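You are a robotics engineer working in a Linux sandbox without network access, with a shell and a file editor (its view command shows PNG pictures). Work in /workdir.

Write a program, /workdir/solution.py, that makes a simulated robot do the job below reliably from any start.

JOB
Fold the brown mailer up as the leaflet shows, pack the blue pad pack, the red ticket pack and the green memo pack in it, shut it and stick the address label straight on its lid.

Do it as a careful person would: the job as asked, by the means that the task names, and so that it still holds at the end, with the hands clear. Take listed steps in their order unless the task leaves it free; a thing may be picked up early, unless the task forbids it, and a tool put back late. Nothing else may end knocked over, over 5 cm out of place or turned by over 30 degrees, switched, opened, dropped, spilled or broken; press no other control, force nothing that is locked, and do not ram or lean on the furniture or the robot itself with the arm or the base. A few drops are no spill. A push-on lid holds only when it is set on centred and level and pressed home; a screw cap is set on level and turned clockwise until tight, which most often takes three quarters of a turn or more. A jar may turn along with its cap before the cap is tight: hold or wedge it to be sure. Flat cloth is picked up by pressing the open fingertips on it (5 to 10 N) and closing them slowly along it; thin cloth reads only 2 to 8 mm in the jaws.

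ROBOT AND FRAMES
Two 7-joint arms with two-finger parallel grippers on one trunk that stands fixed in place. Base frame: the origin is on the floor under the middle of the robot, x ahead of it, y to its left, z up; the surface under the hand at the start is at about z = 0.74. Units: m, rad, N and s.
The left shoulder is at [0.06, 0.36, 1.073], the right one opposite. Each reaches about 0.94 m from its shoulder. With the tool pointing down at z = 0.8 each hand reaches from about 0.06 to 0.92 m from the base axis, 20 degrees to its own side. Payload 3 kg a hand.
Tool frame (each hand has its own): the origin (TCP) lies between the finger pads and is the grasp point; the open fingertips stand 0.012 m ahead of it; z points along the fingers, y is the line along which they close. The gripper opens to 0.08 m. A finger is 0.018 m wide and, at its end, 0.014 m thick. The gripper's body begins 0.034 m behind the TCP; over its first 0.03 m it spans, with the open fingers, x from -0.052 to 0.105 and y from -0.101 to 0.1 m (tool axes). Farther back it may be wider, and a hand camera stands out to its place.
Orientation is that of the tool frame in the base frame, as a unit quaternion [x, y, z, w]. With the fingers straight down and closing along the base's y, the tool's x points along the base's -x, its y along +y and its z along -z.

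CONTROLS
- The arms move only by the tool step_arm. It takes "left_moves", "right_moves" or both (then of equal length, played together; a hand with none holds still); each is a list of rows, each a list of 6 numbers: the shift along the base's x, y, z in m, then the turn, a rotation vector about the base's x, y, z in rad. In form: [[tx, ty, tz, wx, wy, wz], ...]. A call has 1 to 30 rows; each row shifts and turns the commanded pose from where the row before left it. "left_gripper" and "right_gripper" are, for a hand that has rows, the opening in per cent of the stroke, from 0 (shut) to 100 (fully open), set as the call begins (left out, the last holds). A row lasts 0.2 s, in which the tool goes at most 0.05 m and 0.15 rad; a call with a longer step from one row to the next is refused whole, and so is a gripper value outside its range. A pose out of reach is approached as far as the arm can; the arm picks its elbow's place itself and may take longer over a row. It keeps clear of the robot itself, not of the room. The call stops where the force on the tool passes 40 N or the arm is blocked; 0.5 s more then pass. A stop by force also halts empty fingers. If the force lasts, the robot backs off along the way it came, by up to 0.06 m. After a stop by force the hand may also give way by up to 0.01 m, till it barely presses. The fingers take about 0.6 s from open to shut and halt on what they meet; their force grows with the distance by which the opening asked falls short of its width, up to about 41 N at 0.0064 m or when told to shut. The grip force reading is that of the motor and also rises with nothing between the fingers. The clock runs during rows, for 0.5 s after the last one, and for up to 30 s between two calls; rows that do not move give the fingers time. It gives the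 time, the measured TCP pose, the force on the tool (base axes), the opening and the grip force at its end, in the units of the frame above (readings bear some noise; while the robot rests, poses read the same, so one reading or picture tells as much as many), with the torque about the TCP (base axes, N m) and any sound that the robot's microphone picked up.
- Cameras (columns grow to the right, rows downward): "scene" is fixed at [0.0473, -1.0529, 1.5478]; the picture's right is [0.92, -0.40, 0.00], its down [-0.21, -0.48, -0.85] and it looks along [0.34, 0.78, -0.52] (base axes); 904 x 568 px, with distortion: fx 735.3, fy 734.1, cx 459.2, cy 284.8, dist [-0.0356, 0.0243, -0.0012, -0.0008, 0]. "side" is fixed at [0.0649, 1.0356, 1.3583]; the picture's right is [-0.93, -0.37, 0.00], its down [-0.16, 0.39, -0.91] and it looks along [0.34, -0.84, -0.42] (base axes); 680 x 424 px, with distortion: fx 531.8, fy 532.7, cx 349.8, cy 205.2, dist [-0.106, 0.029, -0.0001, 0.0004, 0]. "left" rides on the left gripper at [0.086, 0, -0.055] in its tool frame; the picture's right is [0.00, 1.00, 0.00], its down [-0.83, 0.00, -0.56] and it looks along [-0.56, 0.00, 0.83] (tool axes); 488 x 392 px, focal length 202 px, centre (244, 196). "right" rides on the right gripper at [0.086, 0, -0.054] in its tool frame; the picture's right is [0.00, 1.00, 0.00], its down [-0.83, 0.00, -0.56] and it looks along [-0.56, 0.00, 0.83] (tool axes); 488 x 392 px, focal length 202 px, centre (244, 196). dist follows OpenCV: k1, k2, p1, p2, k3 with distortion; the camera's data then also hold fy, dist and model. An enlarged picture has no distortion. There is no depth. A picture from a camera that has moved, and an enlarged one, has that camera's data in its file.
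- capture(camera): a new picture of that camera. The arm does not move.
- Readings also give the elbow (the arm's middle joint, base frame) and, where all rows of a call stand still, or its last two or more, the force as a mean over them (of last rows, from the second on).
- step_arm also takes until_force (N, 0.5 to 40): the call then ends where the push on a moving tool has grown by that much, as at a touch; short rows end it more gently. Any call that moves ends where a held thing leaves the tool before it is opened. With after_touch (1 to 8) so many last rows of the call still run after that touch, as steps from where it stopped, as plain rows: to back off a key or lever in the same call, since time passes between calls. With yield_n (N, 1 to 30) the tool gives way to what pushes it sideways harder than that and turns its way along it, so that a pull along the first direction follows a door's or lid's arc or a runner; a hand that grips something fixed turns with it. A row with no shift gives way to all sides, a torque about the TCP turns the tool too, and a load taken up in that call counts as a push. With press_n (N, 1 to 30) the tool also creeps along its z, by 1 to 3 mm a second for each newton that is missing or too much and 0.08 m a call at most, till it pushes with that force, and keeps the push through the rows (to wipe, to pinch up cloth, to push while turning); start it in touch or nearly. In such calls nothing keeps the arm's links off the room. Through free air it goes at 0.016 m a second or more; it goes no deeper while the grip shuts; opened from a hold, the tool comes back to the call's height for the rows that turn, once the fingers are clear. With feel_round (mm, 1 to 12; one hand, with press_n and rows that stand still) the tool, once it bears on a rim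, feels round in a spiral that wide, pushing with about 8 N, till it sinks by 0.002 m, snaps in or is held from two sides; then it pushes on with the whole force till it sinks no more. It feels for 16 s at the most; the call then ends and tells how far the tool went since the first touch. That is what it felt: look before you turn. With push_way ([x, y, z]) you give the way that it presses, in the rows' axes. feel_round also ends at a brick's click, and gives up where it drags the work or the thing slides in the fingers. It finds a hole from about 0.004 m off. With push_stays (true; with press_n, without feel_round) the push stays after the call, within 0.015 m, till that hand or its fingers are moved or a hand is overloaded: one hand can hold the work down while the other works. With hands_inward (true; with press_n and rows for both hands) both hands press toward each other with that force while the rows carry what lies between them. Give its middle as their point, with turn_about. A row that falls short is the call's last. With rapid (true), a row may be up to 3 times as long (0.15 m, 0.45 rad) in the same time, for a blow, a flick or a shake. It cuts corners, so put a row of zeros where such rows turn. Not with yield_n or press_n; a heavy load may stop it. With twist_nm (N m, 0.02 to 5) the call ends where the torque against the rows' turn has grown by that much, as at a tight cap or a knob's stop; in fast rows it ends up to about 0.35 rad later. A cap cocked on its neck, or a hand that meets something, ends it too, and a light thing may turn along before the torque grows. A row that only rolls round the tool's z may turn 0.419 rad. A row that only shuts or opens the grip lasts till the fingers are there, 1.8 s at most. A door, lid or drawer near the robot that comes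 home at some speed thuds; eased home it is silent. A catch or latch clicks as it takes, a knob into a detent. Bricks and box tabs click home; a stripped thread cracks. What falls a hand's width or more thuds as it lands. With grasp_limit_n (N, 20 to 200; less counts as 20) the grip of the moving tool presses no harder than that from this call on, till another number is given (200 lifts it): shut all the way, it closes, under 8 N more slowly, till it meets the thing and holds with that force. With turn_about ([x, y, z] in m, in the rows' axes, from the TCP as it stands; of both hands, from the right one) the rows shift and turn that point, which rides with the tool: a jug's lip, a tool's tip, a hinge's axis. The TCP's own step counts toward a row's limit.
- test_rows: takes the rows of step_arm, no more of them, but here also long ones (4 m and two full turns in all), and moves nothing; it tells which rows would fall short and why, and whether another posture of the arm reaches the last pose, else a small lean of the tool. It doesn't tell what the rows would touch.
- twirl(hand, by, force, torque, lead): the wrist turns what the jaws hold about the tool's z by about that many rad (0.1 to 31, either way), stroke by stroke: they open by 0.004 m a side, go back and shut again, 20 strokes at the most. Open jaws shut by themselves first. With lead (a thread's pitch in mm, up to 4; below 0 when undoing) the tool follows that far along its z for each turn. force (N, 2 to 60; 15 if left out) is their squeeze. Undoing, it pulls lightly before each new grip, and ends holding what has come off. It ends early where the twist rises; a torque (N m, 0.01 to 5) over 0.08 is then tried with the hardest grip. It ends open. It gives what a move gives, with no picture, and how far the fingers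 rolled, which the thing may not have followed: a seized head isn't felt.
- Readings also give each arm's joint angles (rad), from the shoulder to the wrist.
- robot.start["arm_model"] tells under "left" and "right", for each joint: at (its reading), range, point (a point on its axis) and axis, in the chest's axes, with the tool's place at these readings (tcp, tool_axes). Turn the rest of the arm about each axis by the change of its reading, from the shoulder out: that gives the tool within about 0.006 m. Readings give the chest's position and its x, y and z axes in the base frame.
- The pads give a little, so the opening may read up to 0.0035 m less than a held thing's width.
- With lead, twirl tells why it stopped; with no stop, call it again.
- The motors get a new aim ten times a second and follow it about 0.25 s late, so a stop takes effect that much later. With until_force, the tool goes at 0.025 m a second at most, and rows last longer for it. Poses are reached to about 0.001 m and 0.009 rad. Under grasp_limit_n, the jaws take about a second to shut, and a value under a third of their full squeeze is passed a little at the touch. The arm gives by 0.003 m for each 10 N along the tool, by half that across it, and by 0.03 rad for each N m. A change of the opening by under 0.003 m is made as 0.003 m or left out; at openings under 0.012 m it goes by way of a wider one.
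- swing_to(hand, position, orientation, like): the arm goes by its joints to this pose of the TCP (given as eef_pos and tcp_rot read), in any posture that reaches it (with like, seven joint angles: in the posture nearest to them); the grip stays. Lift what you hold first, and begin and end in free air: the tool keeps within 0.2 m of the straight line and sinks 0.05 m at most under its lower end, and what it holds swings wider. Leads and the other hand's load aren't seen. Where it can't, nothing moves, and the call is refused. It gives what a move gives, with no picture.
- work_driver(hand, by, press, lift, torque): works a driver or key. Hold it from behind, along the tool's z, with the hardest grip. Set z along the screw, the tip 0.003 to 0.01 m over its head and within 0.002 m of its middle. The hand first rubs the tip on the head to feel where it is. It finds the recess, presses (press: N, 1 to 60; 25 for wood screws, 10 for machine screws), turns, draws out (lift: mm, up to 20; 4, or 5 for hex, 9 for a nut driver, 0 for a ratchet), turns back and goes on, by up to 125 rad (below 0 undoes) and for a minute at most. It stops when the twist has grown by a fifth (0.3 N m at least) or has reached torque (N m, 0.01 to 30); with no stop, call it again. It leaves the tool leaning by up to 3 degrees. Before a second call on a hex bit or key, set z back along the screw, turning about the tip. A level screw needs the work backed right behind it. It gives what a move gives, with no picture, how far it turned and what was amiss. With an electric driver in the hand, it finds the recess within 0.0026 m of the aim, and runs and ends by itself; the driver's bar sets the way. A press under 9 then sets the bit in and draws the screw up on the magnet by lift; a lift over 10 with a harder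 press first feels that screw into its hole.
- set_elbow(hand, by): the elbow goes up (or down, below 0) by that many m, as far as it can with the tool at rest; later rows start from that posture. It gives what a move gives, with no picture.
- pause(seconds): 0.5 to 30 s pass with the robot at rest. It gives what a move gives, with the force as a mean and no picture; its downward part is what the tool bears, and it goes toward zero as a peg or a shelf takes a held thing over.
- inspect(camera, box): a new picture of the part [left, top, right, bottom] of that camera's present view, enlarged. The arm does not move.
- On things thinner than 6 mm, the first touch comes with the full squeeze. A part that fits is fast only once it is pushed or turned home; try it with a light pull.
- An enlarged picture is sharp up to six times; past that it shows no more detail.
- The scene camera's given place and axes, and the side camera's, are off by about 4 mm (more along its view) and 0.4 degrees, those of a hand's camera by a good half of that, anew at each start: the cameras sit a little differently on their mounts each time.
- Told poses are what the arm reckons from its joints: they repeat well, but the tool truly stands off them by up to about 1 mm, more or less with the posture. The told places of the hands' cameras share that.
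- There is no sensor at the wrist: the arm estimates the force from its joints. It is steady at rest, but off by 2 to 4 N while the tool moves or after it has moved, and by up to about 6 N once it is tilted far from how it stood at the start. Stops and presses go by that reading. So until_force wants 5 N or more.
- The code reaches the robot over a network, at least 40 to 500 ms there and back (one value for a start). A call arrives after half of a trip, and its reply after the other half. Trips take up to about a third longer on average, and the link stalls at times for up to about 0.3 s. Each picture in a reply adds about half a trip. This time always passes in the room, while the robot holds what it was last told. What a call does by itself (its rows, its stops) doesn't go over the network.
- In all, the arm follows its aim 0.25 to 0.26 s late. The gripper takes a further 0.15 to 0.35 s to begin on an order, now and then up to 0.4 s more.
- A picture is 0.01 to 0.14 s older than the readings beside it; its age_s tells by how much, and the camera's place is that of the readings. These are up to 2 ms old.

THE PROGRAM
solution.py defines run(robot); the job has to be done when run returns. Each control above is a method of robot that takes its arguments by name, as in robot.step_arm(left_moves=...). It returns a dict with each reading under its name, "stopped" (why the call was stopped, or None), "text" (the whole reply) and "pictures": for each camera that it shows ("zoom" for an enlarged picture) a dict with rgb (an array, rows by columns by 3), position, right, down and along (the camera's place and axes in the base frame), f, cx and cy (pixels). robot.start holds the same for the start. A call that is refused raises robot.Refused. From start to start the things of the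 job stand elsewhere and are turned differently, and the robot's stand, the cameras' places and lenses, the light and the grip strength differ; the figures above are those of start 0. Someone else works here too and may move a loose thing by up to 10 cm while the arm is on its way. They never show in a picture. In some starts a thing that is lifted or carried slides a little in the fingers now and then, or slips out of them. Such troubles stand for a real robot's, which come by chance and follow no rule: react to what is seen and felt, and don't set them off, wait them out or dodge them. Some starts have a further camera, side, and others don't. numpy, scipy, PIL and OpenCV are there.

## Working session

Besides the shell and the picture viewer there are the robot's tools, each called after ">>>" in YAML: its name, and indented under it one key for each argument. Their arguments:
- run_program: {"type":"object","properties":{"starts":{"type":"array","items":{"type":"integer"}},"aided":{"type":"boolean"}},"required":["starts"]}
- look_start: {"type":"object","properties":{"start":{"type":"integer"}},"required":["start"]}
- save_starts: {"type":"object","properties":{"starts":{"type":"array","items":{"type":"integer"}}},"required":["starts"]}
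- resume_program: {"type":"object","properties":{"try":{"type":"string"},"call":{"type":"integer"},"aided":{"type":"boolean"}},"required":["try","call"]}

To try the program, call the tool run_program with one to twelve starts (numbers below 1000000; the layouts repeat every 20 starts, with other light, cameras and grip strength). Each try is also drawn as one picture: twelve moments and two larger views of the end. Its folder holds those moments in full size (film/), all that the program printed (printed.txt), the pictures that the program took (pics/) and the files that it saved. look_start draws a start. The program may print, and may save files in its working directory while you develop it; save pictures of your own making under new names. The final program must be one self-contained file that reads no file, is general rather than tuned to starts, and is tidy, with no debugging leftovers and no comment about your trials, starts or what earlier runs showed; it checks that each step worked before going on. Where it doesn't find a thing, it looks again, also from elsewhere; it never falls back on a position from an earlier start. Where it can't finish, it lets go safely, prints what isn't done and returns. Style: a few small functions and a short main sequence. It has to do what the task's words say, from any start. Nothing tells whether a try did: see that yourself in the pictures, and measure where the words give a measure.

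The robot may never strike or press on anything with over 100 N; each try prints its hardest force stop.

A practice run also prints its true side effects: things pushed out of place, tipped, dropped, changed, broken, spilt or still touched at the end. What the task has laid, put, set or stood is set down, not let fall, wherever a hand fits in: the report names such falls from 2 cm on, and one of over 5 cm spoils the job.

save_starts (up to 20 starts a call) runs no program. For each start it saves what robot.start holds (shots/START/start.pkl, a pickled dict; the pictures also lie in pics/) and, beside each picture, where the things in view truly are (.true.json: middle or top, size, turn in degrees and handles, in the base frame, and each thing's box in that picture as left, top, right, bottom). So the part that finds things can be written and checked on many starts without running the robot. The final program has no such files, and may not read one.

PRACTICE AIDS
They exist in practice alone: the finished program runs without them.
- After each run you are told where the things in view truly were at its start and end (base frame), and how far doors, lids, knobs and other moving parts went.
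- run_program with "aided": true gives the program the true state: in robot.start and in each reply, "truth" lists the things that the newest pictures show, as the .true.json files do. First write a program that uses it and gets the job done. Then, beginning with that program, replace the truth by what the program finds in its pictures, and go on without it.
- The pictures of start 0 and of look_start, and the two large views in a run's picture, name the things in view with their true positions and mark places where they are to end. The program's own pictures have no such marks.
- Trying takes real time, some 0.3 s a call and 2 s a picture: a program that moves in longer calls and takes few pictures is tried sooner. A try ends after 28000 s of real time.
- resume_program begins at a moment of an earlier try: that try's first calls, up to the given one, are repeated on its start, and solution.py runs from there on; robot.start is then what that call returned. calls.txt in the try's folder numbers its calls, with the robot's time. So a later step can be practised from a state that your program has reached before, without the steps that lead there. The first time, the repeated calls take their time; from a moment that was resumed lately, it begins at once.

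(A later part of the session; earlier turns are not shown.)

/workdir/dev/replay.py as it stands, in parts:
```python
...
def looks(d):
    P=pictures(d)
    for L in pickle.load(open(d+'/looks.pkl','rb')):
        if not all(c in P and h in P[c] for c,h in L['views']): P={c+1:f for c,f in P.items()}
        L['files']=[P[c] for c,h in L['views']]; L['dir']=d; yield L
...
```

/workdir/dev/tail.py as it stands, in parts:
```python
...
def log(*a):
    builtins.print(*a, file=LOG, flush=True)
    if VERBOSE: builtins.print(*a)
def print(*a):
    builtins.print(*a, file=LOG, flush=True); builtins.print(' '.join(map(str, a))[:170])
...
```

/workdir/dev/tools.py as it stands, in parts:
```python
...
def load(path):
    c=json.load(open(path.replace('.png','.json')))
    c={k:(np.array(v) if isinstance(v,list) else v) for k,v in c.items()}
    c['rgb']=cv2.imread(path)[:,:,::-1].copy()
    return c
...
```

>>> run_program:
  starts: [28,31,32,34,35,36,38,39]
  aided: true

```text
start 28: the program ran to its end; ended at 1419 s after 638 calls; force stops 0; side effects: none; picture: runs/090_start28/film.png
truly, at the start (base frame, m): brown mailer middle [0.367, -0.053, 0.741], turned -106.0 degrees; blue pad pack middle [0.519, 0.225, 0.748], turned -174.0 degrees; brown mailer inside top [0.371, -0.055, 0.743], turned -106.0 degrees; red ticket pack middle [0.56, 0.128, 0.748], turned -166.0 degrees; green memo pack middle [0.378, 0.264, 0.748], turned 37.0 degrees; address label middle [0.484, -0.309, 0.816], turned -92.0 degrees; brown mailer left inner wall middle [0.422, 0.135, 0.741], turned to -0.0 degrees (shut 90.0, open 0.0); brown mailer tuck flap middle [0.612, -0.124, 0.741], turned to -0.0 degrees (shut 90.0, open 0.0); label feeder middle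 [0.537, -0.311, 0.777], turned -92.0 degrees; brown mailer lid middle [0.533, -0.101, 0.741], turned to -0.0 degrees (shut 90.0, open 0.0); brown mailer left wall top middle [0.411, 0.098, 0.741], turned to -0.0 degrees (shut 90.0, open 0.0); mailer leaflet middle [0.828, -0.098, 0.873], turned -83.0 degrees; brown mailer right lid wing middle [0.505, -0.195, 0.741], turned to 0.0 degrees (shut 90.0, open 0.0); brown mailer left lid wing middle [0.56, -0.007, 0.741], turned to 0.0 degrees (shut 90.0, open 0.0); brown mailer left back ear middle [0.478, 0.022, 0.741], turned to 0.0 degrees (shut 90.0, open 0.0); brown mailer left outer wall middle [0.4, 0.061, 0.741], turned to -0.0 degrees (shut 90.0, open 0.0)
truly, at the end (base frame, m): brown mailer middle [0.498, 0.005, 0.741], turned -98.0 degrees; blue pad pack middle [0.498, 0.0, 0.751], turned -98.0 degrees; brown mailer inside top [0.502, 0.004, 0.743], turned -98.0 degrees; red ticket pack middle [0.497, 0.003, 0.767], turned -99.0 degrees; green memo pack middle [0.498, 0.005, 0.783], turned 82.0 degrees; address label middle [0.494, -0.013, 0.812], turned -97.0 degrees; label feeder middle [0.537, -0.31, 0.777], turned -92.0 degrees; brown mailer right wall top middle [0.487, -0.075, 0.812], turned to 90.7 degrees (shut 90.0, open 0.0); brown mailer left wall top middle [0.508, 0.084, 0.813], turned to 88.8 degrees (shut 90.0, open 0.0); brown mailer right outer wall middle [0.487, -0.078, 0.777], turned to 89.6 degrees (shut 90.0, open 0.0); brown mailer left front ear middle [0.479, 0.088, 0.776], turned to 89.5 degrees (shut 90.0, open 0.0); brown mailer left outer wall middle [0.509, 0.088, 0.777], turned to 89.6 degrees (shut 90.0, open 0.0); brown mailer right lid wing middle [0.491, -0.067, 0.784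], turned to 90.6 degrees (shut 90.0, open 0.0); brown mailer right back ear middle [0.515, -0.078, 0.775], turned to 90.0 degrees (shut 90.0, open 0.0); brown mailer right inner wall middle [0.488, -0.071, 0.778], turned to 88.7 degrees (shut 90.0, open 0.0); brown mailer right front ear middle [0.458, -0.071, 0.776], turned to 89.5 degrees (shut 90.0, open 0.0)
truly, parts that move: brown mailer left inner wall turns from 90 (shut) to 0 (open) degrees: -0 at the start, -0 to 109.9 on the way, 90.6 at the end; brown mailer tuck flap turns from 90 (shut) to 0 (open) degrees: -0 at the start, -0 to 113.9 on the way, 88.1 at the end; brown mailer lid turns from 90 (shut) to 0 (open) degrees: -0 at the start, -101.5 to 91.5 on the way, 91.5 at the end; brown mailer left wall top turns from 90 (shut) to 0 (open) degrees: -0 at the start, -0 to 93.6 on the way, 88.8 at the end; brown mailer right lid wing turns from 90 (shut) to 0 (open) degrees: 0 at the start, -12.4 to 164.1 on the way, 90.6 at the end; brown mailer left lid wing turns from 90 (shut) to 0 (open) degrees: 0 at the start, -1.4 to 166.3 on the way, 92.3 at the end; brown mailer left back ear turns from 90 (shut) to 0 (open) degrees: 0 at the start, -19.5 to 153 on the way, 89.4 at the end; brown mailer left outer wall turns from 90 (shut) to 0 (open) degrees: -0 at the start, -0 to 90.4 on the way, 89.6 at the end
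   #277 lock_side stopped in row 5 (right hand): the held thing left the tool; the commanded pose is now the []
   #395 stow stopped in row 5 (left hand): the held thing left the tool; the commanded pose is now the  []
put the packs in: the red ticket pack is not in the fingers
   #437 stow stopped in row 1 (left hand): the held thing left the tool; the commanded pose is now the  []
put the packs in: the red ticket pack is not in the fingers
END #638 1418s cpu 72

start 31: the program ran to its end; ended at 1414 s after 547 calls; force stops 0; side effects: none; picture: runs/090_start31/film.png
truly, at the start (base frame, m): brown mailer middle [0.502, -0.029, 0.741], turned -108.0 degrees; blue pad pack middle [0.632, 0.302, 0.748], turned 29.0 degrees; brown mailer inside top [0.505, -0.031, 0.743], turned -108.0 degrees; red ticket pack middle [0.747, 0.2, 0.748], turned -98.0 degrees; green memo pack middle [0.419, 0.25, 0.748], turned -121.0 degrees; address label middle [0.695, -0.257, 0.816], turned -76.0 degrees; label feeder middle [0.747, -0.245, 0.777], turned -76.0 degrees; brown mailer right lid wing middle [0.634, -0.177, 0.741], turned to 0.0 degrees (shut 90.0, open 0.0); brown mailer lid middle [0.665, -0.084, 0.741], turned to -0.0 degrees (shut 90.0, open 0.0); brown mailer tuck flap middle [0.743, -0.109, 0.741], turned to -0.0 degrees (shut 90.0, open 0.0); brown mailer right back ear middle [0.55, -0.154, 0.741], turned to 0.0 degrees (shut 90.0, open 0.0); brown mailer back wall middle [0.584, -0.057, 0.741], turned to -0.0 degrees (shut 90.0, open 0.0); brown mailer right outer wall middle [0.464, -0.142, 0.741], turned to -0.0 degrees (shut 90.0, open 0.0); brown mailer left lid wing middle [0.695, 0.01, 0.741], turned to 0.0 degrees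 (shut 90.0, open 0.0); brown mailer right wall top middle [0.452, -0.179, 0.741], turned to -0.0 degrees (shut 90.0, open 0.0); brown mailer right inner wall middle [0.44, -0.215, 0.741], turned to -0.0 degrees (shut 90.0, open 0.0)
truly, at the end (base frame, m): brown mailer middle [0.499, 0.002, 0.741], turned -90.0 degrees; blue pad pack middle [0.5, 0.002, 0.751], turned 91.0 degrees; brown mailer inside top [0.503, 0.002, 0.743], turned -90.0 degrees; red ticket pack middle [0.499, 0.004, 0.767], turned 90.0 degrees; green memo pack middle [0.499, 0.005, 0.783], turned -91.0 degrees; address label middle [0.503, -0.017, 0.812], turned -90.0 degrees; brown mailer right wall top middle [0.499, -0.078, 0.812], turned to 90.7 degrees (shut 90.0, open 0.0); brown mailer left wall top middle [0.5, 0.082, 0.813], turned to 88.7 degrees (shut 90.0, open 0.0); brown mailer right outer wall middle [0.499, -0.081, 0.777], turned to 89.6 degrees (shut 90.0, open 0.0); brown mailer left outer wall middle [0.5, 0.086, 0.777], turned to 89.6 degrees (shut 90.0, open 0.0); brown mailer left front ear middle [0.471, 0.082, 0.776], turned to 89.5 degrees (shut 90.0, open 0.0); brown mailer right front ear middle [0.47, -0.078, 0.776], turned to 89.7 degrees (shut 90.0, open 0.0); brown mailer right lid wing middle [0.501, -0.068, 0.784], turned to 93.6 degrees (shut 90.0, open 0.0); brown mailer left lid wing middle [0.502, 0.074, 0.784], turned to 91.4 degrees (shut 90.0, open 0.0); brown mailer right inner wall middle [0.499, -0.074, 0.778], turned to 88.8 degrees (shut 90.0, open 0.0); brown mailer left inner wall middle [0.5, 0.079, 0.778], turned to 90.7 degrees (shut 90.0, open 0.0)
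truly, parts that move: brown mailer right lid wing turns from 90 (shut) to 0 (open) degrees: 0 at the start, -12.6 to 166.7 on the way, 93.6 at the end; brown mailer lid turns from 90 (shut) to 0 (open) degrees: -0 at the start, -102.7 to 91.5 on the way, 91.5 at the end; brown mailer tuck flap turns from 90 (shut) to 0 (open) degrees: -0 at the start, -0 to 113.7 on the way, 88.1 at the end; brown mailer right back ear turns from 90 (shut) to 0 (open) degrees: 0 at the start, -22.1 to 168.3 on the way, 90 at the end; brown mailer back wall turns from 90 (shut) to 0 (open) degrees: -0 at the start, -0 to 145.9 on the way, 91.1 at the end; brown mailer right outer wall turns from 90 (shut) to 0 (open) degrees: -0 at the start, -0 to 90.4 on the way, 89.6 at the end; brown mailer left lid wing turns from 90 (shut) to 0 (open) degrees: 0 at the start, -1.3 to 162.2 on the way, 91.4 at the end; brown mailer right wall top turns from 90 (shut) to 0 (open) degrees: -0 at the start, -0.4 to 98.4 on the way, 90.7 at the end
 #12 25s survey red NOT FOUND [0. 0. 0.] q0.45 s0.00 err[-747. -200.  -82.]
   #290 lock_side stopped in row 5 (right hand): the held thing left the tool; the commanded pose is now the []
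 #324 873s locate_all blue NOT FOUND [647.7 319.6  22.7] q1.00 s0.25 err[-1.3  1.6 -0.3]
 #324 873s locate_all green NOT FOUND [488.8 353.5  -1.4] q0.00 s0.08 err[-0.2  3.5 -1.4]
END #547 1412s cpu 65

start 32: the program ran to its end; ended at 1236 s after 551 calls; force stops 1, the hardest at 40 N; side effects: none; picture: runs/090_start32/film.png
truly, at the start (base frame, m): brown mailer middle [0.448, -0.084, 0.741], turned -76.0 degrees; blue pad pack middle [0.603, 0.255, 0.748], turned 27.0 degrees; brown mailer inside top [0.451, -0.083, 0.743], turned -76.0 degrees; red ticket pack middle [0.622, 0.119, 0.748], turned -177.0 degrees; green memo pack middle [0.425, 0.245, 0.748], turned 101.0 degrees; address label middle [0.662, -0.277, 0.816], turned -118.0 degrees; label feeder middle [0.709, -0.302, 0.777], turned -118.0 degrees; brown mailer left inner wall middle [0.401, 0.106, 0.741], turned to -0.0 degrees (shut 90.0, open 0.0); brown mailer right inner wall middle [0.495, -0.274, 0.741], turned to -0.0 degrees (shut 90.0, open 0.0); brown mailer right wall top middle [0.485, -0.237, 0.741], turned to -0.0 degrees (shut 90.0, open 0.0); brown mailer left wall top middle [0.41, 0.069, 0.741], turned to -0.0 degrees (shut 90.0, open 0.0); brown mailer right back ear middle [0.555, -0.163, 0.741], turned to 0.0 degrees (shut 90.0, open 0.0); brown mailer left back ear middle [0.506, 0.036, 0.741], turned to 0.0 degrees (shut 90.0, open 0.0); brown mailer left lid wing middle [0.591, 0.052, 0.741], turned to 0.0 degrees (shut 90.0, open 0.0); brown mailer right outer wall middle [0.476, -0.2, 0.741], turned to -0.0 degrees (shut 90.0, open 0.0); brown mailer right lid wing middle [0.638, -0.138, 0.741], turned to 0.0 degrees (shut 90.0, open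 0.0)
truly, at the end (base frame, m): brown mailer middle [0.503, 0.003, 0.741], turned -89.0 degrees; blue pad pack middle [0.503, 0.004, 0.751], turned 91.0 degrees; brown mailer inside top [0.507, 0.003, 0.743], turned -89.0 degrees; red ticket pack middle [0.502, 0.004, 0.767], turned -90.0 degrees; green memo pack middle [0.503, 0.008, 0.783], turned -89.0 degrees; address label middle [0.507, -0.015, 0.812], turned -89.0 degrees; brown mailer right wall top middle [0.503, -0.077, 0.813], turned to 90.3 degrees (shut 90.0, open 0.0); brown mailer left wall top middle [0.502, 0.084, 0.813], turned to 88.3 degrees (shut 90.0, open 0.0); brown mailer right outer wall middle [0.503, -0.08, 0.777], turned to 89.6 degrees (shut 90.0, open 0.0); brown mailer right front ear middle [0.474, -0.077, 0.776], turned to 89.6 degrees (shut 90.0, open 0.0); brown mailer left outer wall middle [0.502, 0.087, 0.777], turned to 89.6 degrees (shut 90.0, open 0.0); brown mailer right lid wing middle [0.506, -0.068, 0.784], turned to 91.4 degrees (shut 90.0, open 0.0); brown mailer right inner wall middle [0.503, -0.073, 0.778], turned to 89.1 degrees (shut 90.0, open 0.0); brown mailer left front ear middle [0.473, 0.083, 0.776], turned to 89.5 degrees (shut 90.0, open 0.0); brown mailer left lid wing middle [0.504, 0.075, 0.784], turned to 90.4 degrees (shut 90.0, open 0.0); brown mailer left inner wall middle [0.502, 0.08, 0.778], turned to 91.1 degrees (shut 90.0, open 0.0)
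truly, parts that move: brown mailer left inner wall turns from 90 (shut) to 0 (open) degrees: -0 at the start, -0 to 110.9 on the way, 91.1 at the end; brown mailer right inner wall turns from 90 (shut) to 0 (open) degrees: -0 at the start, -0 to 107.7 on the way, 89.1 at the end; brown mailer right wall top turns from 90 (shut) to 0 (open) degrees: -0 at the start, -0.4 to 99.1 on the way, 90.3 at the end; brown mailer left wall top turns from 90 (shut) to 0 (open) degrees: -0 at the start, -0 to 91.5 on the way, 88.3 at the end; brown mailer right back ear turns from 90 (shut) to 0 (open) degrees: 0 at the start, -19.4 to 166.9 on the way, 90 at the end; brown mailer left back ear turns from 90 (shut) to 0 (open) degrees: 0 at the start, -19.4 to 151.8 on the way, 89.5 at the end; brown mailer left lid wing turns from 90 (shut) to 0 (open) degrees: 0 at the start, -0.3 to 163.2 on the way, 90.4 at the end; brown mailer right outer wall turns from 90 (shut) to 0 (open) degrees: -0 at the start, -0 to 90.4 on the way, 89.6 at the end
 #54 109s make_room green NOT FOUND [450. 310.   0.] q0.81 s0.33 err[-2.  0.  0.]
 #59 118s locate_all green NOT FOUND [451.9 310.2   0.1] q0.48 s0.17 err[-0.1  0.2  0.1]
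   #112 fold_front_wall stopped in row 2 (left hand): the force on the tool passed its limit at 40 N (the readings []
   #292 lock_side stopped in row 3 (right hand): the held thing left the tool; the commanded pose is now the []
END #551 1235s cpu 62

start 34: the program ran to its end; ended at 1216 s after 533 calls; force stops 1, the hardest at 41 N; side effects: none; picture: runs/090_start34/film.png
truly, at the start (base frame, m): brown mailer middle [0.396, 0.057, 0.741], turned -75.0 degrees; blue pad pack middle [0.641, 0.353, 0.748], turned 23.0 degrees; brown mailer inside top [0.4, 0.058, 0.743], turned -75.0 degrees; red ticket pack middle [0.596, 0.252, 0.748], turned 165.0 degrees; green memo pack middle [0.391, 0.344, 0.748], turned 71.0 degrees; address label middle [0.574, -0.165, 0.816], turned -111.0 degrees; brown mailer right back ear middle [0.505, -0.02, 0.741], turned to 0.0 degrees (shut 90.0, open 0.0); brown mailer right wall top middle [0.437, -0.095, 0.741], turned to -0.0 degrees (shut 90.0, open 0.0); brown mailer right outer wall middle [0.427, -0.058, 0.741], turned to -0.0 degrees (shut 90.0, open 0.0); brown mailer right inner wall middle [0.447, -0.132, 0.741], turned to -0.0 degrees (shut 90.0, open 0.0); brown mailer right lid wing middle [0.587, 0.007, 0.741], turned to 0.0 degrees (shut 90.0, open 0.0); label feeder middle [0.623, -0.184, 0.777], turned -111.0 degrees; brown mailer right front ear middle [0.34, -0.064, 0.741], turned to -0.0 degrees (shut 90.0, open 0.0); brown mailer back wall middle [0.48, 0.08, 0.741], turned to -0.0 degrees (shut 90.0, open 0.0); brown mailer left inner wall middle [0.346, 0.246, 0.741], turned to -0.0 degrees (shut 90.0, open 0.0); brown mailer left back ear middle [0.452, 0.179, 0.741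], turned to 0.0 degrees (shut 90.0, open 0.0)
truly, at the end (base frame, m): brown mailer middle [0.501, 0.027, 0.741], turned -90.0 degrees; blue pad pack middle [0.501, 0.023, 0.751], turned 90.0 degrees; brown mailer inside top [0.505, 0.027, 0.743], turned -90.0 degrees; red ticket pack middle [0.502, 0.025, 0.767], turned -89.0 degrees; green memo pack middle [0.502, 0.027, 0.783], turned 90.0 degrees; address label middle [0.503, 0.007, 0.812], turned -90.0 degrees; brown mailer right wall top middle [0.501, -0.053, 0.813], turned to 89.3 degrees (shut 90.0, open 0.0); brown mailer left wall top middle [0.501, 0.107, 0.813], turned to 87.1 degrees (shut 90.0, open 0.0); label feeder middle [0.624, -0.184, 0.777], turned -112.0 degrees; brown mailer right outer wall middle [0.501, -0.056, 0.777], turned to 89.6 degrees (shut 90.0, open 0.0); brown mailer left outer wall middle [0.501, 0.111, 0.777], turned to 89.6 degrees (shut 90.0, open 0.0); brown mailer right front ear middle [0.472, -0.053, 0.776], turned to 89.7 degrees (shut 90.0, open 0.0); brown mailer left front ear middle [0.472, 0.107, 0.776], turned to 89.5 degrees (shut 90.0, open 0.0); brown mailer right lid wing middle [0.504, -0.044, 0.784], turned to 92.5 degrees (shut 90.0, open 0.0); brown mailer right inner wall middle [0.501, -0.049, 0.778], turned to 90.1 degrees (shut 90.0, open 0.0); brown mailer left lid wing middle [0.504, 0.099, 0.784], turned to 91.2 degrees (shut 90.0, open 0.0)
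truly, parts that move: brown mailer right back ear turns from 90 (shut) to 0 (open) degrees: 0 at the start, -19.6 to 166.9 on the way, 90 at the end; brown mailer right wall top turns from 90 (shut) to 0 (open) degrees: -0 at the start, -0.4 to 99 on the way, 89.3 at the end; brown mailer right outer wall turns from 90 (shut) to 0 (open) degrees: -0 at the start, -0 to 90.4 on the way, 89.6 at the end; brown mailer right inner wall turns from 90 (shut) to 0 (open) degrees: -0 at the start, -0 to 110.9 on the way, 90.1 at the end; brown mailer right lid wing turns from 90 (shut) to 0 (open) degrees: 0 at the start, -12.3 to 165.4 on the way, 92.5 at the end; brown mailer right front ear turns from 90 (shut) to 0 (open) degrees: -0 at the start, -11.5 to 154.3 on the way, 89.7 at the end; brown mailer back wall turns from 90 (shut) to 0 (open) degrees: -0 at the start, -0 to 144.9 on the way, 91.1 at the end; brown mailer left inner wall turns from 90 (shut) to 0 (open) degrees: -0 at the start, -0 to 117.5 on the way, 92.3 at the end
   #197 lock_side stopped in row 4 (left hand): the held thing left the tool; the commanded pose is now the  []
 #214 514s locate_all green NOT FOUND [461.1 390.4  21.5] q0.82 s0.25 err[ 1.1  0.4 -0.5]
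 #388 912s put_in green NOT FOUND [460.1 390.5  22. ] q0.76 s0.17 err[0.1 0.5 0. ]
END #533 1215s cpu 62

start 35: the program ran to its end; ended at 913 s after 387 calls; force stops 1, the hardest at 40 N; side effects: none; picture: runs/090_start35/film.png
truly, at the start (base frame, m): brown mailer middle [0.445, -0.061, 0.741], turned -69.0 degrees; blue pad pack middle [0.685, 0.262, 0.748], turned -55.0 degrees; brown mailer inside top [0.449, -0.059, 0.743], turned -69.0 degrees; red ticket pack middle [0.642, 0.143, 0.748], turned -6.0 degrees; green memo pack middle [0.424, 0.239, 0.748], turned 132.0 degrees; address label middle [0.626, -0.341, 0.816], turned -85.0 degrees; brown mailer left lid wing middle [0.571, 0.092, 0.741], turned to 0.0 degrees (shut 90.0, open 0.0); brown mailer left inner wall middle [0.376, 0.122, 0.741], turned to -0.0 degrees (shut 90.0, open 0.0); brown mailer left back ear middle [0.489, 0.066, 0.741], turned to 0.0 degrees (shut 90.0, open 0.0); brown mailer right inner wall middle [0.515, -0.243, 0.741], turned to -0.0 degrees (shut 90.0, open 0.0); brown mailer left wall top middle [0.389, 0.087, 0.741], turned to -0.0 degrees (shut 90.0, open 0.0); label feeder middle [0.679, -0.336, 0.777], turned -85.0 degrees; brown mailer right wall top middle [0.502, -0.208, 0.741], turned to -0.0 degrees (shut 90.0, open 0.0); brown mailer right outer wall middle [0.488, -0.172, 0.741], turned to -0.0 degrees (shut 90.0, open 0.0); brown mailer left outer wall middle [0.403, 0.051, 0.741], turned to -0.0 degrees (shut 90.0, open 0.0); brown mailer right back ear middle [0.562, -0.126, 0.741], turned to 0.0 degrees (shut 90.0, open 0.0)
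truly, at the end (base frame, m): brown mailer middle [0.531, 0.061, 0.741], turned -98.0 degrees; blue pad pack middle [0.685, 0.262, 0.748], turned -55.0 degrees; brown mailer inside top [0.535, 0.06, 0.743], turned -98.0 degrees; red ticket pack middle [0.54, 0.301, 0.748], turned -1.0 degrees; green memo pack middle [0.42, 0.301, 0.748], turned -180.0 degrees; address label middle [0.626, -0.341, 0.816], turned -85.0 degrees; brown mailer right lid wing middle [0.572, -0.044, 0.862], turned to -1.4 degrees (shut 90.0, open 0.0); brown mailer left lid wing middle [0.597, 0.151, 0.862], turned to -0.1 degrees (shut 90.0, open 0.0); brown mailer right wall top middle [0.521, -0.019, 0.812], turned to 92.1 degrees (shut 90.0, open 0.0); brown mailer left wall top middle [0.542, 0.14, 0.812], turned to 90.6 degrees (shut 90.0, open 0.0); brown mailer tuck flap middle [0.582, 0.054, 0.944], turned to 7.8 degrees (shut 90.0, open 0.0); brown mailer right outer wall middle [0.52, -0.022, 0.777], turned to 89.6 degrees (shut 90.0, open 0.0); brown mailer right front ear middle [0.492, -0.015, 0.776], turned to 89.5 degrees (shut 90.0, open 0.0); brown mailer left front ear middle [0.513, 0.144, 0.776], turned to 89.5 degrees (shut 90.0, open 0.0); brown mailer right inner wall middle [0.521, -0.015, 0.778], turned to 87.3 degrees (shut 90.0, open 0.0); brown mailer right back ear middle [0.55, -0.023, 0.776], turned to 89.6 degrees (shut 90.0, open 0.0)
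truly, parts that move: brown mailer left lid wing turns from 90 (shut) to 0 (open) degrees: 0 at the start, -0.1 to 0.3 on the way, -0.1 at the end; brown mailer left inner wall turns from 90 (shut) to 0 (open) degrees: -0 at the start, -0 to 110.7 on the way, 88.8 at the end; brown mailer left back ear turns from 90 (shut) to 0 (open) degrees: 0 at the start, -19.2 to 151.2 on the way, 89.5 at the end; brown mailer right inner wall turns from 90 (shut) to 0 (open) degrees: -0 at the start, -0 to 117.9 on the way, 87.3 at the end; brown mailer left wall top turns from 90 (shut) to 0 (open) degrees: -0 at the start, -0 to 90.8 on the way, 90.6 at the end; brown mailer right wall top turns from 90 (shut) to 0 (open) degrees: -0 at the start, -0.4 to 98.7 on the way, 92.1 at the end; brown mailer right outer wall turns from 90 (shut) to 0 (open) degrees: -0 at the start, -0 to 90.4 on the way, 89.6 at the end; brown mailer left outer wall turns from 90 (shut) to 0 (open) degrees: -0 at the start, -0 to 90.3 on the way, 89.6 at the end
   #198 lock_side stopped in row 4 (left hand): the held thing left the tool; the commanded pose is now the  []
   #263 lock_side stopped in row 5 (right hand): the held thing left the tool; the commanded pose is now the []
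   #273 lock_side stopped in row 2 (right hand): the force on the tool passed its limit at 40 N (the reading []
close the right side: right hand: stopped in row 2 (right hand): the force on the tool passed its limit at 40 N (the readings are from after the stop); the commanded pose
close the right side: the right side wall did not lock
close the right side: the right side wall did not lock
NOT DONE

start 36: the program ran to its end; ended at 1429 s after 535 calls; force stops 0; side effects: none; picture: runs/090_start36/film.png
truly, at the start (base frame, m): brown mailer middle [0.479, 0.109, 0.741], turned -118.0 degrees; blue pad pack middle [0.659, 0.399, 0.748], turned 71.0 degrees; brown mailer inside top [0.482, 0.107, 0.743], turned -118.0 degrees; red ticket pack middle [0.534, 0.382, 0.748], turned -147.0 degrees; green memo pack middle [0.362, 0.4, 0.748], turned 57.0 degrees; address label middle [0.546, -0.182, 0.816], turned -106.0 degrees; brown mailer right back ear middle [0.506, -0.022, 0.741], turned to 0.0 degrees (shut 90.0, open 0.0); brown mailer right outer wall middle [0.423, 0.004, 0.741], turned to -0.0 degrees (shut 90.0, open 0.0); brown mailer back wall middle [0.556, 0.068, 0.741], turned to -0.0 degrees (shut 90.0, open 0.0); brown mailer right wall top middle [0.404, -0.03, 0.741], turned to -0.0 degrees (shut 90.0, open 0.0); brown mailer right lid wing middle [0.584, -0.059, 0.741], turned to 0.0 degrees (shut 90.0, open 0.0); brown mailer right inner wall middle [0.386, -0.063, 0.741], turned to -0.0 degrees (shut 90.0, open 0.0); brown mailer right front ear middle [0.355, 0.059, 0.741], turned to -0.0 degrees (shut 90.0, open 0.0); brown mailer lid middle [0.631, 0.027, 0.741], turned to -0.0 degrees (shut 90.0, open 0.0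); brown mailer front wall middle [0.403, 0.15, 0.741], turned to 0.0 degrees (shut 90.0, open 0.0); brown mailer left back ear middle [0.603, 0.159, 0.741], turned to 0.0 degrees (shut 90.0, open 0.0)
truly, at the end (base frame, m): brown mailer middle [0.501, 0.002, 0.741], turned -99.0 degrees; blue pad pack middle [0.5, 0.0, 0.751], turned 81.0 degrees; brown mailer inside top [0.505, 0.002, 0.743], turned -99.0 degrees; red ticket pack middle [0.5, 0.001, 0.767], turned -100.0 degrees; green memo pack middle [0.5, 0.004, 0.783], turned 81.0 degrees; address label middle [0.497, -0.016, 0.812], turned -99.0 degrees; label feeder middle [0.597, -0.197, 0.777], turned -106.0 degrees; brown mailer right wall top middle [0.488, -0.077, 0.812], turned to 91.1 degrees (shut 90.0, open 0.0); brown mailer left wall top middle [0.513, 0.081, 0.813], turned to 88.7 degrees (shut 90.0, open 0.0); brown mailer right outer wall middle [0.488, -0.08, 0.777], turned to 89.6 degrees (shut 90.0, open 0.0); brown mailer left front ear middle [0.484, 0.086, 0.776], turned to 89.5 degrees (shut 90.0, open 0.0); brown mailer right lid wing middle [0.492, -0.069, 0.784], turned to 89.9 degrees (shut 90.0, open 0.0); brown mailer left outer wall middle [0.514, 0.085, 0.777], turned to 89.6 degrees (shut 90.0, open 0.0); brown mailer right back ear middle [0.516, -0.081, 0.775], turned to 90.0 degrees (shut 90.0, open 0.0); brown mailer right inner wall middle [0.489, -0.073, 0.778], turned to 88.4 degrees (shut 90.0, open 0.0); brown mailer left lid wing middle [0.514, 0.073, 0.784], turned to 90.5 degrees (shut 90.0, open 0.0)
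truly, parts that move: brown mailer right back ear turns from 90 (shut) to 0 (open) degrees: 0 at the start, -21.1 to 167.6 on the way, 90 at the end; brown mailer right outer wall turns from 90 (shut) to 0 (open) degrees: -0 at the start, -0 to 90.4 on the way, 89.6 at the end; brown mailer back wall turns from 90 (shut) to 0 (open) degrees: -0 at the start, -0 to 145.5 on the way, 91.1 at the end; brown mailer right wall top turns from 90 (shut) to 0 (open) degrees: -0 at the start, -0.4 to 99.3 on the way, 91.1 at the end; brown mailer right lid wing turns from 90 (shut) to 0 (open) degrees: 0 at the start, -12.9 to 160.1 on the way, 89.9 at the end; brown mailer right inner wall turns from 90 (shut) to 0 (open) degrees: -0 at the start, -0 to 105.5 on the way, 88.4 at the end; brown mailer right front ear turns from 90 (shut) to 0 (open) degrees: -0 at the start, -11.5 to 152.9 on the way, 89.7 at the end; brown mailer lid turns from 90 (shut) to 0 (open) degrees: -0 at the start, -101.3 to 91.5 on the way, 91.5 at the end
   #188 raise_side stopped in row 3 (left hand): the held thing left the tool; the commanded pose is now the  []
   #194 lock_side stopped in row 4 (left hand): the held thing left the tool; the commanded pose is now the  []
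   #260 lock_side stopped in row 5 (right hand): the held thing left the tool; the commanded pose is now the []
 #352 976s put_in blue NOT FOUND [658.3 397.   70.7] q1.00 s0.17 err[-0.7 -2.  -0.3]
 #371 1022s put_in red NOT FOUND [530.3 388.   22. ] q0.92 s0.08 err[ 0.3 -1.  -0. ]
 #387 1063s put_in green NOT FOUND [363.7 397.6  56.8] q0.99 s0.08 err[ 1.7 -2.4 -0.2]
END #535 1427s cpu 66

start 38: the program ran to its end; ended at 1374 s after 525 calls; force stops 1, the hardest at 45 N; side effects: none; picture: runs/090_start38/film.png
truly, at the start (base frame, m): brown mailer middle [0.395, -0.028, 0.741], turned -95.0 degrees; blue pad pack middle [0.601, 0.227, 0.748], turned -161.0 degrees; brown mailer inside top [0.399, -0.029, 0.743], turned -95.0 degrees; red ticket pack middle [0.578, 0.139, 0.748], turned 178.0 degrees; green memo pack middle [0.365, 0.236, 0.748], turned -151.0 degrees; address label middle [0.562, -0.269, 0.816], turned -122.0 degrees; label feeder middle [0.606, -0.298, 0.777], turned -122.0 degrees; brown mailer right lid wing middle [0.558, -0.14, 0.741], turned to 0.0 degrees (shut 90.0, open 0.0); brown mailer left inner wall middle [0.411, 0.167, 0.741], turned to -0.0 degrees (shut 90.0, open 0.0); brown mailer right back ear middle [0.472, -0.138, 0.741], turned to 0.0 degrees (shut 90.0, open 0.0); brown mailer left lid wing middle [0.574, 0.055, 0.741], turned to 0.0 degrees (shut 90.0, open 0.0); brown mailer left back ear middle [0.489, 0.067, 0.741], turned to 0.0 degrees (shut 90.0, open 0.0); brown mailer left wall top middle [0.408, 0.129, 0.741], turned to -0.0 degrees (shut 90.0, open 0.0); brown mailer lid middle [0.567, -0.043, 0.741], turned to -0.0 degrees (shut 90.0, open 0.0); brown mailer right inner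 wall middle [0.379, -0.224, 0.741], turned to -0.0 degrees (shut 90.0, open 0.0); brown mailer left outer wall middle [0.405, 0.09, 0.741], turned to -0.0 degrees (shut 90.0, open 0.0)
truly, at the end (base frame, m): brown mailer middle [0.499, -0.017, 0.741], turned -91.0 degrees; blue pad pack middle [0.5, -0.019, 0.751], turned -90.0 degrees; brown mailer inside top [0.503, -0.017, 0.743], turned -91.0 degrees; red ticket pack middle [0.499, -0.018, 0.767], turned -91.0 degrees; green memo pack middle [0.499, -0.016, 0.783], turned -92.0 degrees; address label middle [0.502, -0.037, 0.812], turned -91.0 degrees; label feeder middle [0.606, -0.298, 0.777], turned -122.0 degrees; brown mailer right wall top middle [0.497, -0.098, 0.812], turned to 91.2 degrees (shut 90.0, open 0.0); brown mailer left wall top middle [0.5, 0.063, 0.813], turned to 88.3 degrees (shut 90.0, open 0.0); brown mailer right outer wall middle [0.497, -0.101, 0.777], turned to 89.6 degrees (shut 90.0, open 0.0); brown mailer left outer wall middle [0.5, 0.066, 0.777], turned to 89.6 degrees (shut 90.0, open 0.0); brown mailer left front ear middle [0.471, 0.063, 0.776], turned to 89.5 degrees (shut 90.0, open 0.0); brown mailer right front ear middle [0.468, -0.097, 0.776], turned to 89.8 degrees (shut 90.0, open 0.0); brown mailer right lid wing middle [0.5, -0.088, 0.784], turned to 94.1 degrees (shut 90.0, open 0.0); brown mailer right inner wall middle [0.497, -0.094, 0.778], turned to 88.2 degrees (shut 90.0, open 0.0); brown mailer left lid wing middle [0.502, 0.053, 0.784], turned to 93.0 degrees (shut 90.0, open 0.0)
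truly, parts that move: brown mailer right lid wing turns from 90 (shut) to 0 (open) degrees: 0 at the start, -12.8 to 167.2 on the way, 94.1 at the end; brown mailer left inner wall turns from 90 (shut) to 0 (open) degrees: -0 at the start, -0 to 111.1 on the way, 91.1 at the end; brown mailer right back ear turns from 90 (shut) to 0 (open) degrees: 0 at the start, -17.9 to 167.6 on the way, 90 at the end; brown mailer left lid wing turns from 90 (shut) to 0 (open) degrees: 0 at the start, -0.2 to 165 on the way, 93 at the end; brown mailer left back ear turns from 90 (shut) to 0 (open) degrees: 0 at the start, -17.9 to 151.7 on the way, 89.4 at the end; brown mailer left wall top turns from 90 (shut) to 0 (open) degrees: -0 at the start, -0 to 92.4 on the way, 88.3 at the end; brown mailer lid turns from 90 (shut) to 0 (open) degrees: -0 at the start, -103.8 to 91.5 on the way, 91.5 at the end; brown mailer right inner wall turns from 90 (shut) to 0 (open) degrees: -0 at the start, -0 to 115.2 on the way, 88.2 at the end
END #525 1372s cpu 59

start 39: the program ran to its end; ended at 1176 s after 539 calls; force stops 0; side effects: none; picture: runs/090_start39/film.png
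truly, at the start (base frame, m): brown mailer middle [0.503, 0.141, 0.741], turned -106.0 degrees; blue pad pack middle [0.684, 0.288, 0.748], turned 145.0 degrees; brown mailer inside top [0.507, 0.14, 0.743], turned -106.0 degrees; red ticket pack middle [0.444, 0.41, 0.748], turned -79.0 degrees; green memo pack middle [0.631, 0.412, 0.748], turned 97.0 degrees; address label middle [0.611, -0.201, 0.816], turned -74.0 degrees; brown mailer right lid wing middle [0.64, -0.002, 0.741], turned to 0.0 degrees (shut 90.0, open 0.0); brown mailer right back ear middle [0.556, 0.018, 0.741], turned to 0.0 degrees (shut 90.0, open 0.0); brown mailer lid middle [0.668, 0.092, 0.741], turned to -0.0 degrees (shut 90.0, open 0.0); brown mailer back wall middle [0.587, 0.116, 0.741], turned to -0.0 degrees (shut 90.0, open 0.0); brown mailer right outer wall middle [0.469, 0.027, 0.741], turned to -0.0 degrees (shut 90.0, open 0.0); brown mailer right wall top middle [0.458, -0.011, 0.741], turned to -0.0 degrees (shut 90.0, open 0.0); label feeder middle [0.662, -0.187, 0.777], turned -74.0 degrees; brown mailer tuck flap middle [0.747, 0.069, 0.741], turned to -0.0 degrees (shut 90.0, open 0.0); brown mailer right inner wall middle [0.447, -0.047, 0.741], turned to -0.0 degrees (shut 90.0, open 0.0); brown mailer left lid wing middle [0.695, 0.186, 0.741], turned to 0.0 degrees (shut 90.0, open 0.0)
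truly, at the end (base frame, m): brown mailer middle [0.5, -0.005, 0.741], turned -90.0 degrees; blue pad pack middle [0.501, -0.009, 0.751], turned -89.0 degrees; brown mailer inside top [0.504, -0.006, 0.743], turned -90.0 degrees; red ticket pack middle [0.5, -0.005, 0.767], turned 90.0 degrees; green memo pack middle [0.5, -0.003, 0.783], turned -91.0 degrees; address label middle [0.502, -0.025, 0.812], turned -91.0 degrees; brown mailer right wall top middle [0.5, -0.086, 0.813], turned to 89.7 degrees (shut 90.0, open 0.0); brown mailer left wall top middle [0.501, 0.075, 0.813], turned to 87.6 degrees (shut 90.0, open 0.0); brown mailer right outer wall middle [0.5, -0.089, 0.777], turned to 89.6 degrees (shut 90.0, open 0.0); brown mailer left outer wall middle [0.501, 0.078, 0.777], turned to 89.6 degrees (shut 90.0, open 0.0); brown mailer right front ear middle [0.471, -0.085, 0.776], turned to 89.7 degrees (shut 90.0, open 0.0); brown mailer right lid wing middle [0.502, -0.077, 0.784], turned to 91.3 degrees (shut 90.0, open 0.0); brown mailer left front ear middle [0.472, 0.075, 0.776], turned to 89.5 degrees (shut 90.0, open 0.0); brown mailer right inner wall middle [0.5, -0.082, 0.778], turned to 89.7 degrees (shut 90.0, open 0.0); brown mailer left lid wing middle [0.503, 0.066, 0.784], turned to 90.0 degrees (shut 90.0, open 0.0); brown mailer left inner wall middle [0.501, 0.071, 0.778], turned to 91.8 degrees (shut 90.0, open 0.0)
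truly, parts that move: brown mailer right lid wing turns from 90 (shut) to 0 (open) degrees: 0 at the start, -12.8 to 165.2 on the way, 91.3 at the end; brown mailer right back ear turns from 90 (shut) to 0 (open) degrees: 0 at the start, -19.2 to 169.1 on the way, 90 at the end; brown mailer lid turns from 90 (shut) to 0 (open) degrees: -0 at the start, -101.5 to 91.5 on the way, 91.5 at the end; brown mailer back wall turns from 90 (shut) to 0 (open) degrees: -0 at the start, -0 to 144.8 on the way, 91.1 at the end; brown mailer right outer wall turns from 90 (shut) to 0 (open) degrees: -0 at the start, -0 to 90.4 on the way, 89.6 at the end; brown mailer right wall top turns from 90 (shut) to 0 (open) degrees: -0 at the start, -0.5 to 99.2 on the way, 89.7 at the end; brown mailer tuck flap turns from 90 (shut) to 0 (open) degrees: -0 at the start, -0 to 114.5 on the way, 88.1 at the end; brown mailer right inner wall turns from 90 (shut) to 0 (open) degrees: -0 at the start, -0 to 109.3 on the way, 89.7 at the end
   #203 lock_side stopped in row 4 (left hand): the held thing left the tool; the commanded pose is now the  []
 #219 499s locate_all red NOT FOUND [445.4 410.  -79.2] q0.90 s0.42 err[ 1.4 -0.  -0.2]
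 #219 499s locate_all green NOT FOUND [632.1 411.7 -82.9] q0.00 s0.00 err[ 1.1 -0.3  0.1]
 #305 701s locate_all red NOT FOUND [445.9 410.6 -79.3] q0.00 s0.42 err[ 1.9  0.6 -0.3]
 #305 701s locate_all green NOT FOUND [632.9 412.4 -83.3] q0.00 s0.25 err[ 1.9  0.4 -0.3]
 #377 848s put_in red NOT FOUND [445.2 409.9 -79.1] q0.35 s0.00 err[ 1.2 -0.1 -0.1]
 #393 888s put_in green NOT FOUND [632.4 411.6 -83. ] q0.00 s0.00 err[ 1.4 -0.4 -0. ]
END #539 1176s cpu 67
```

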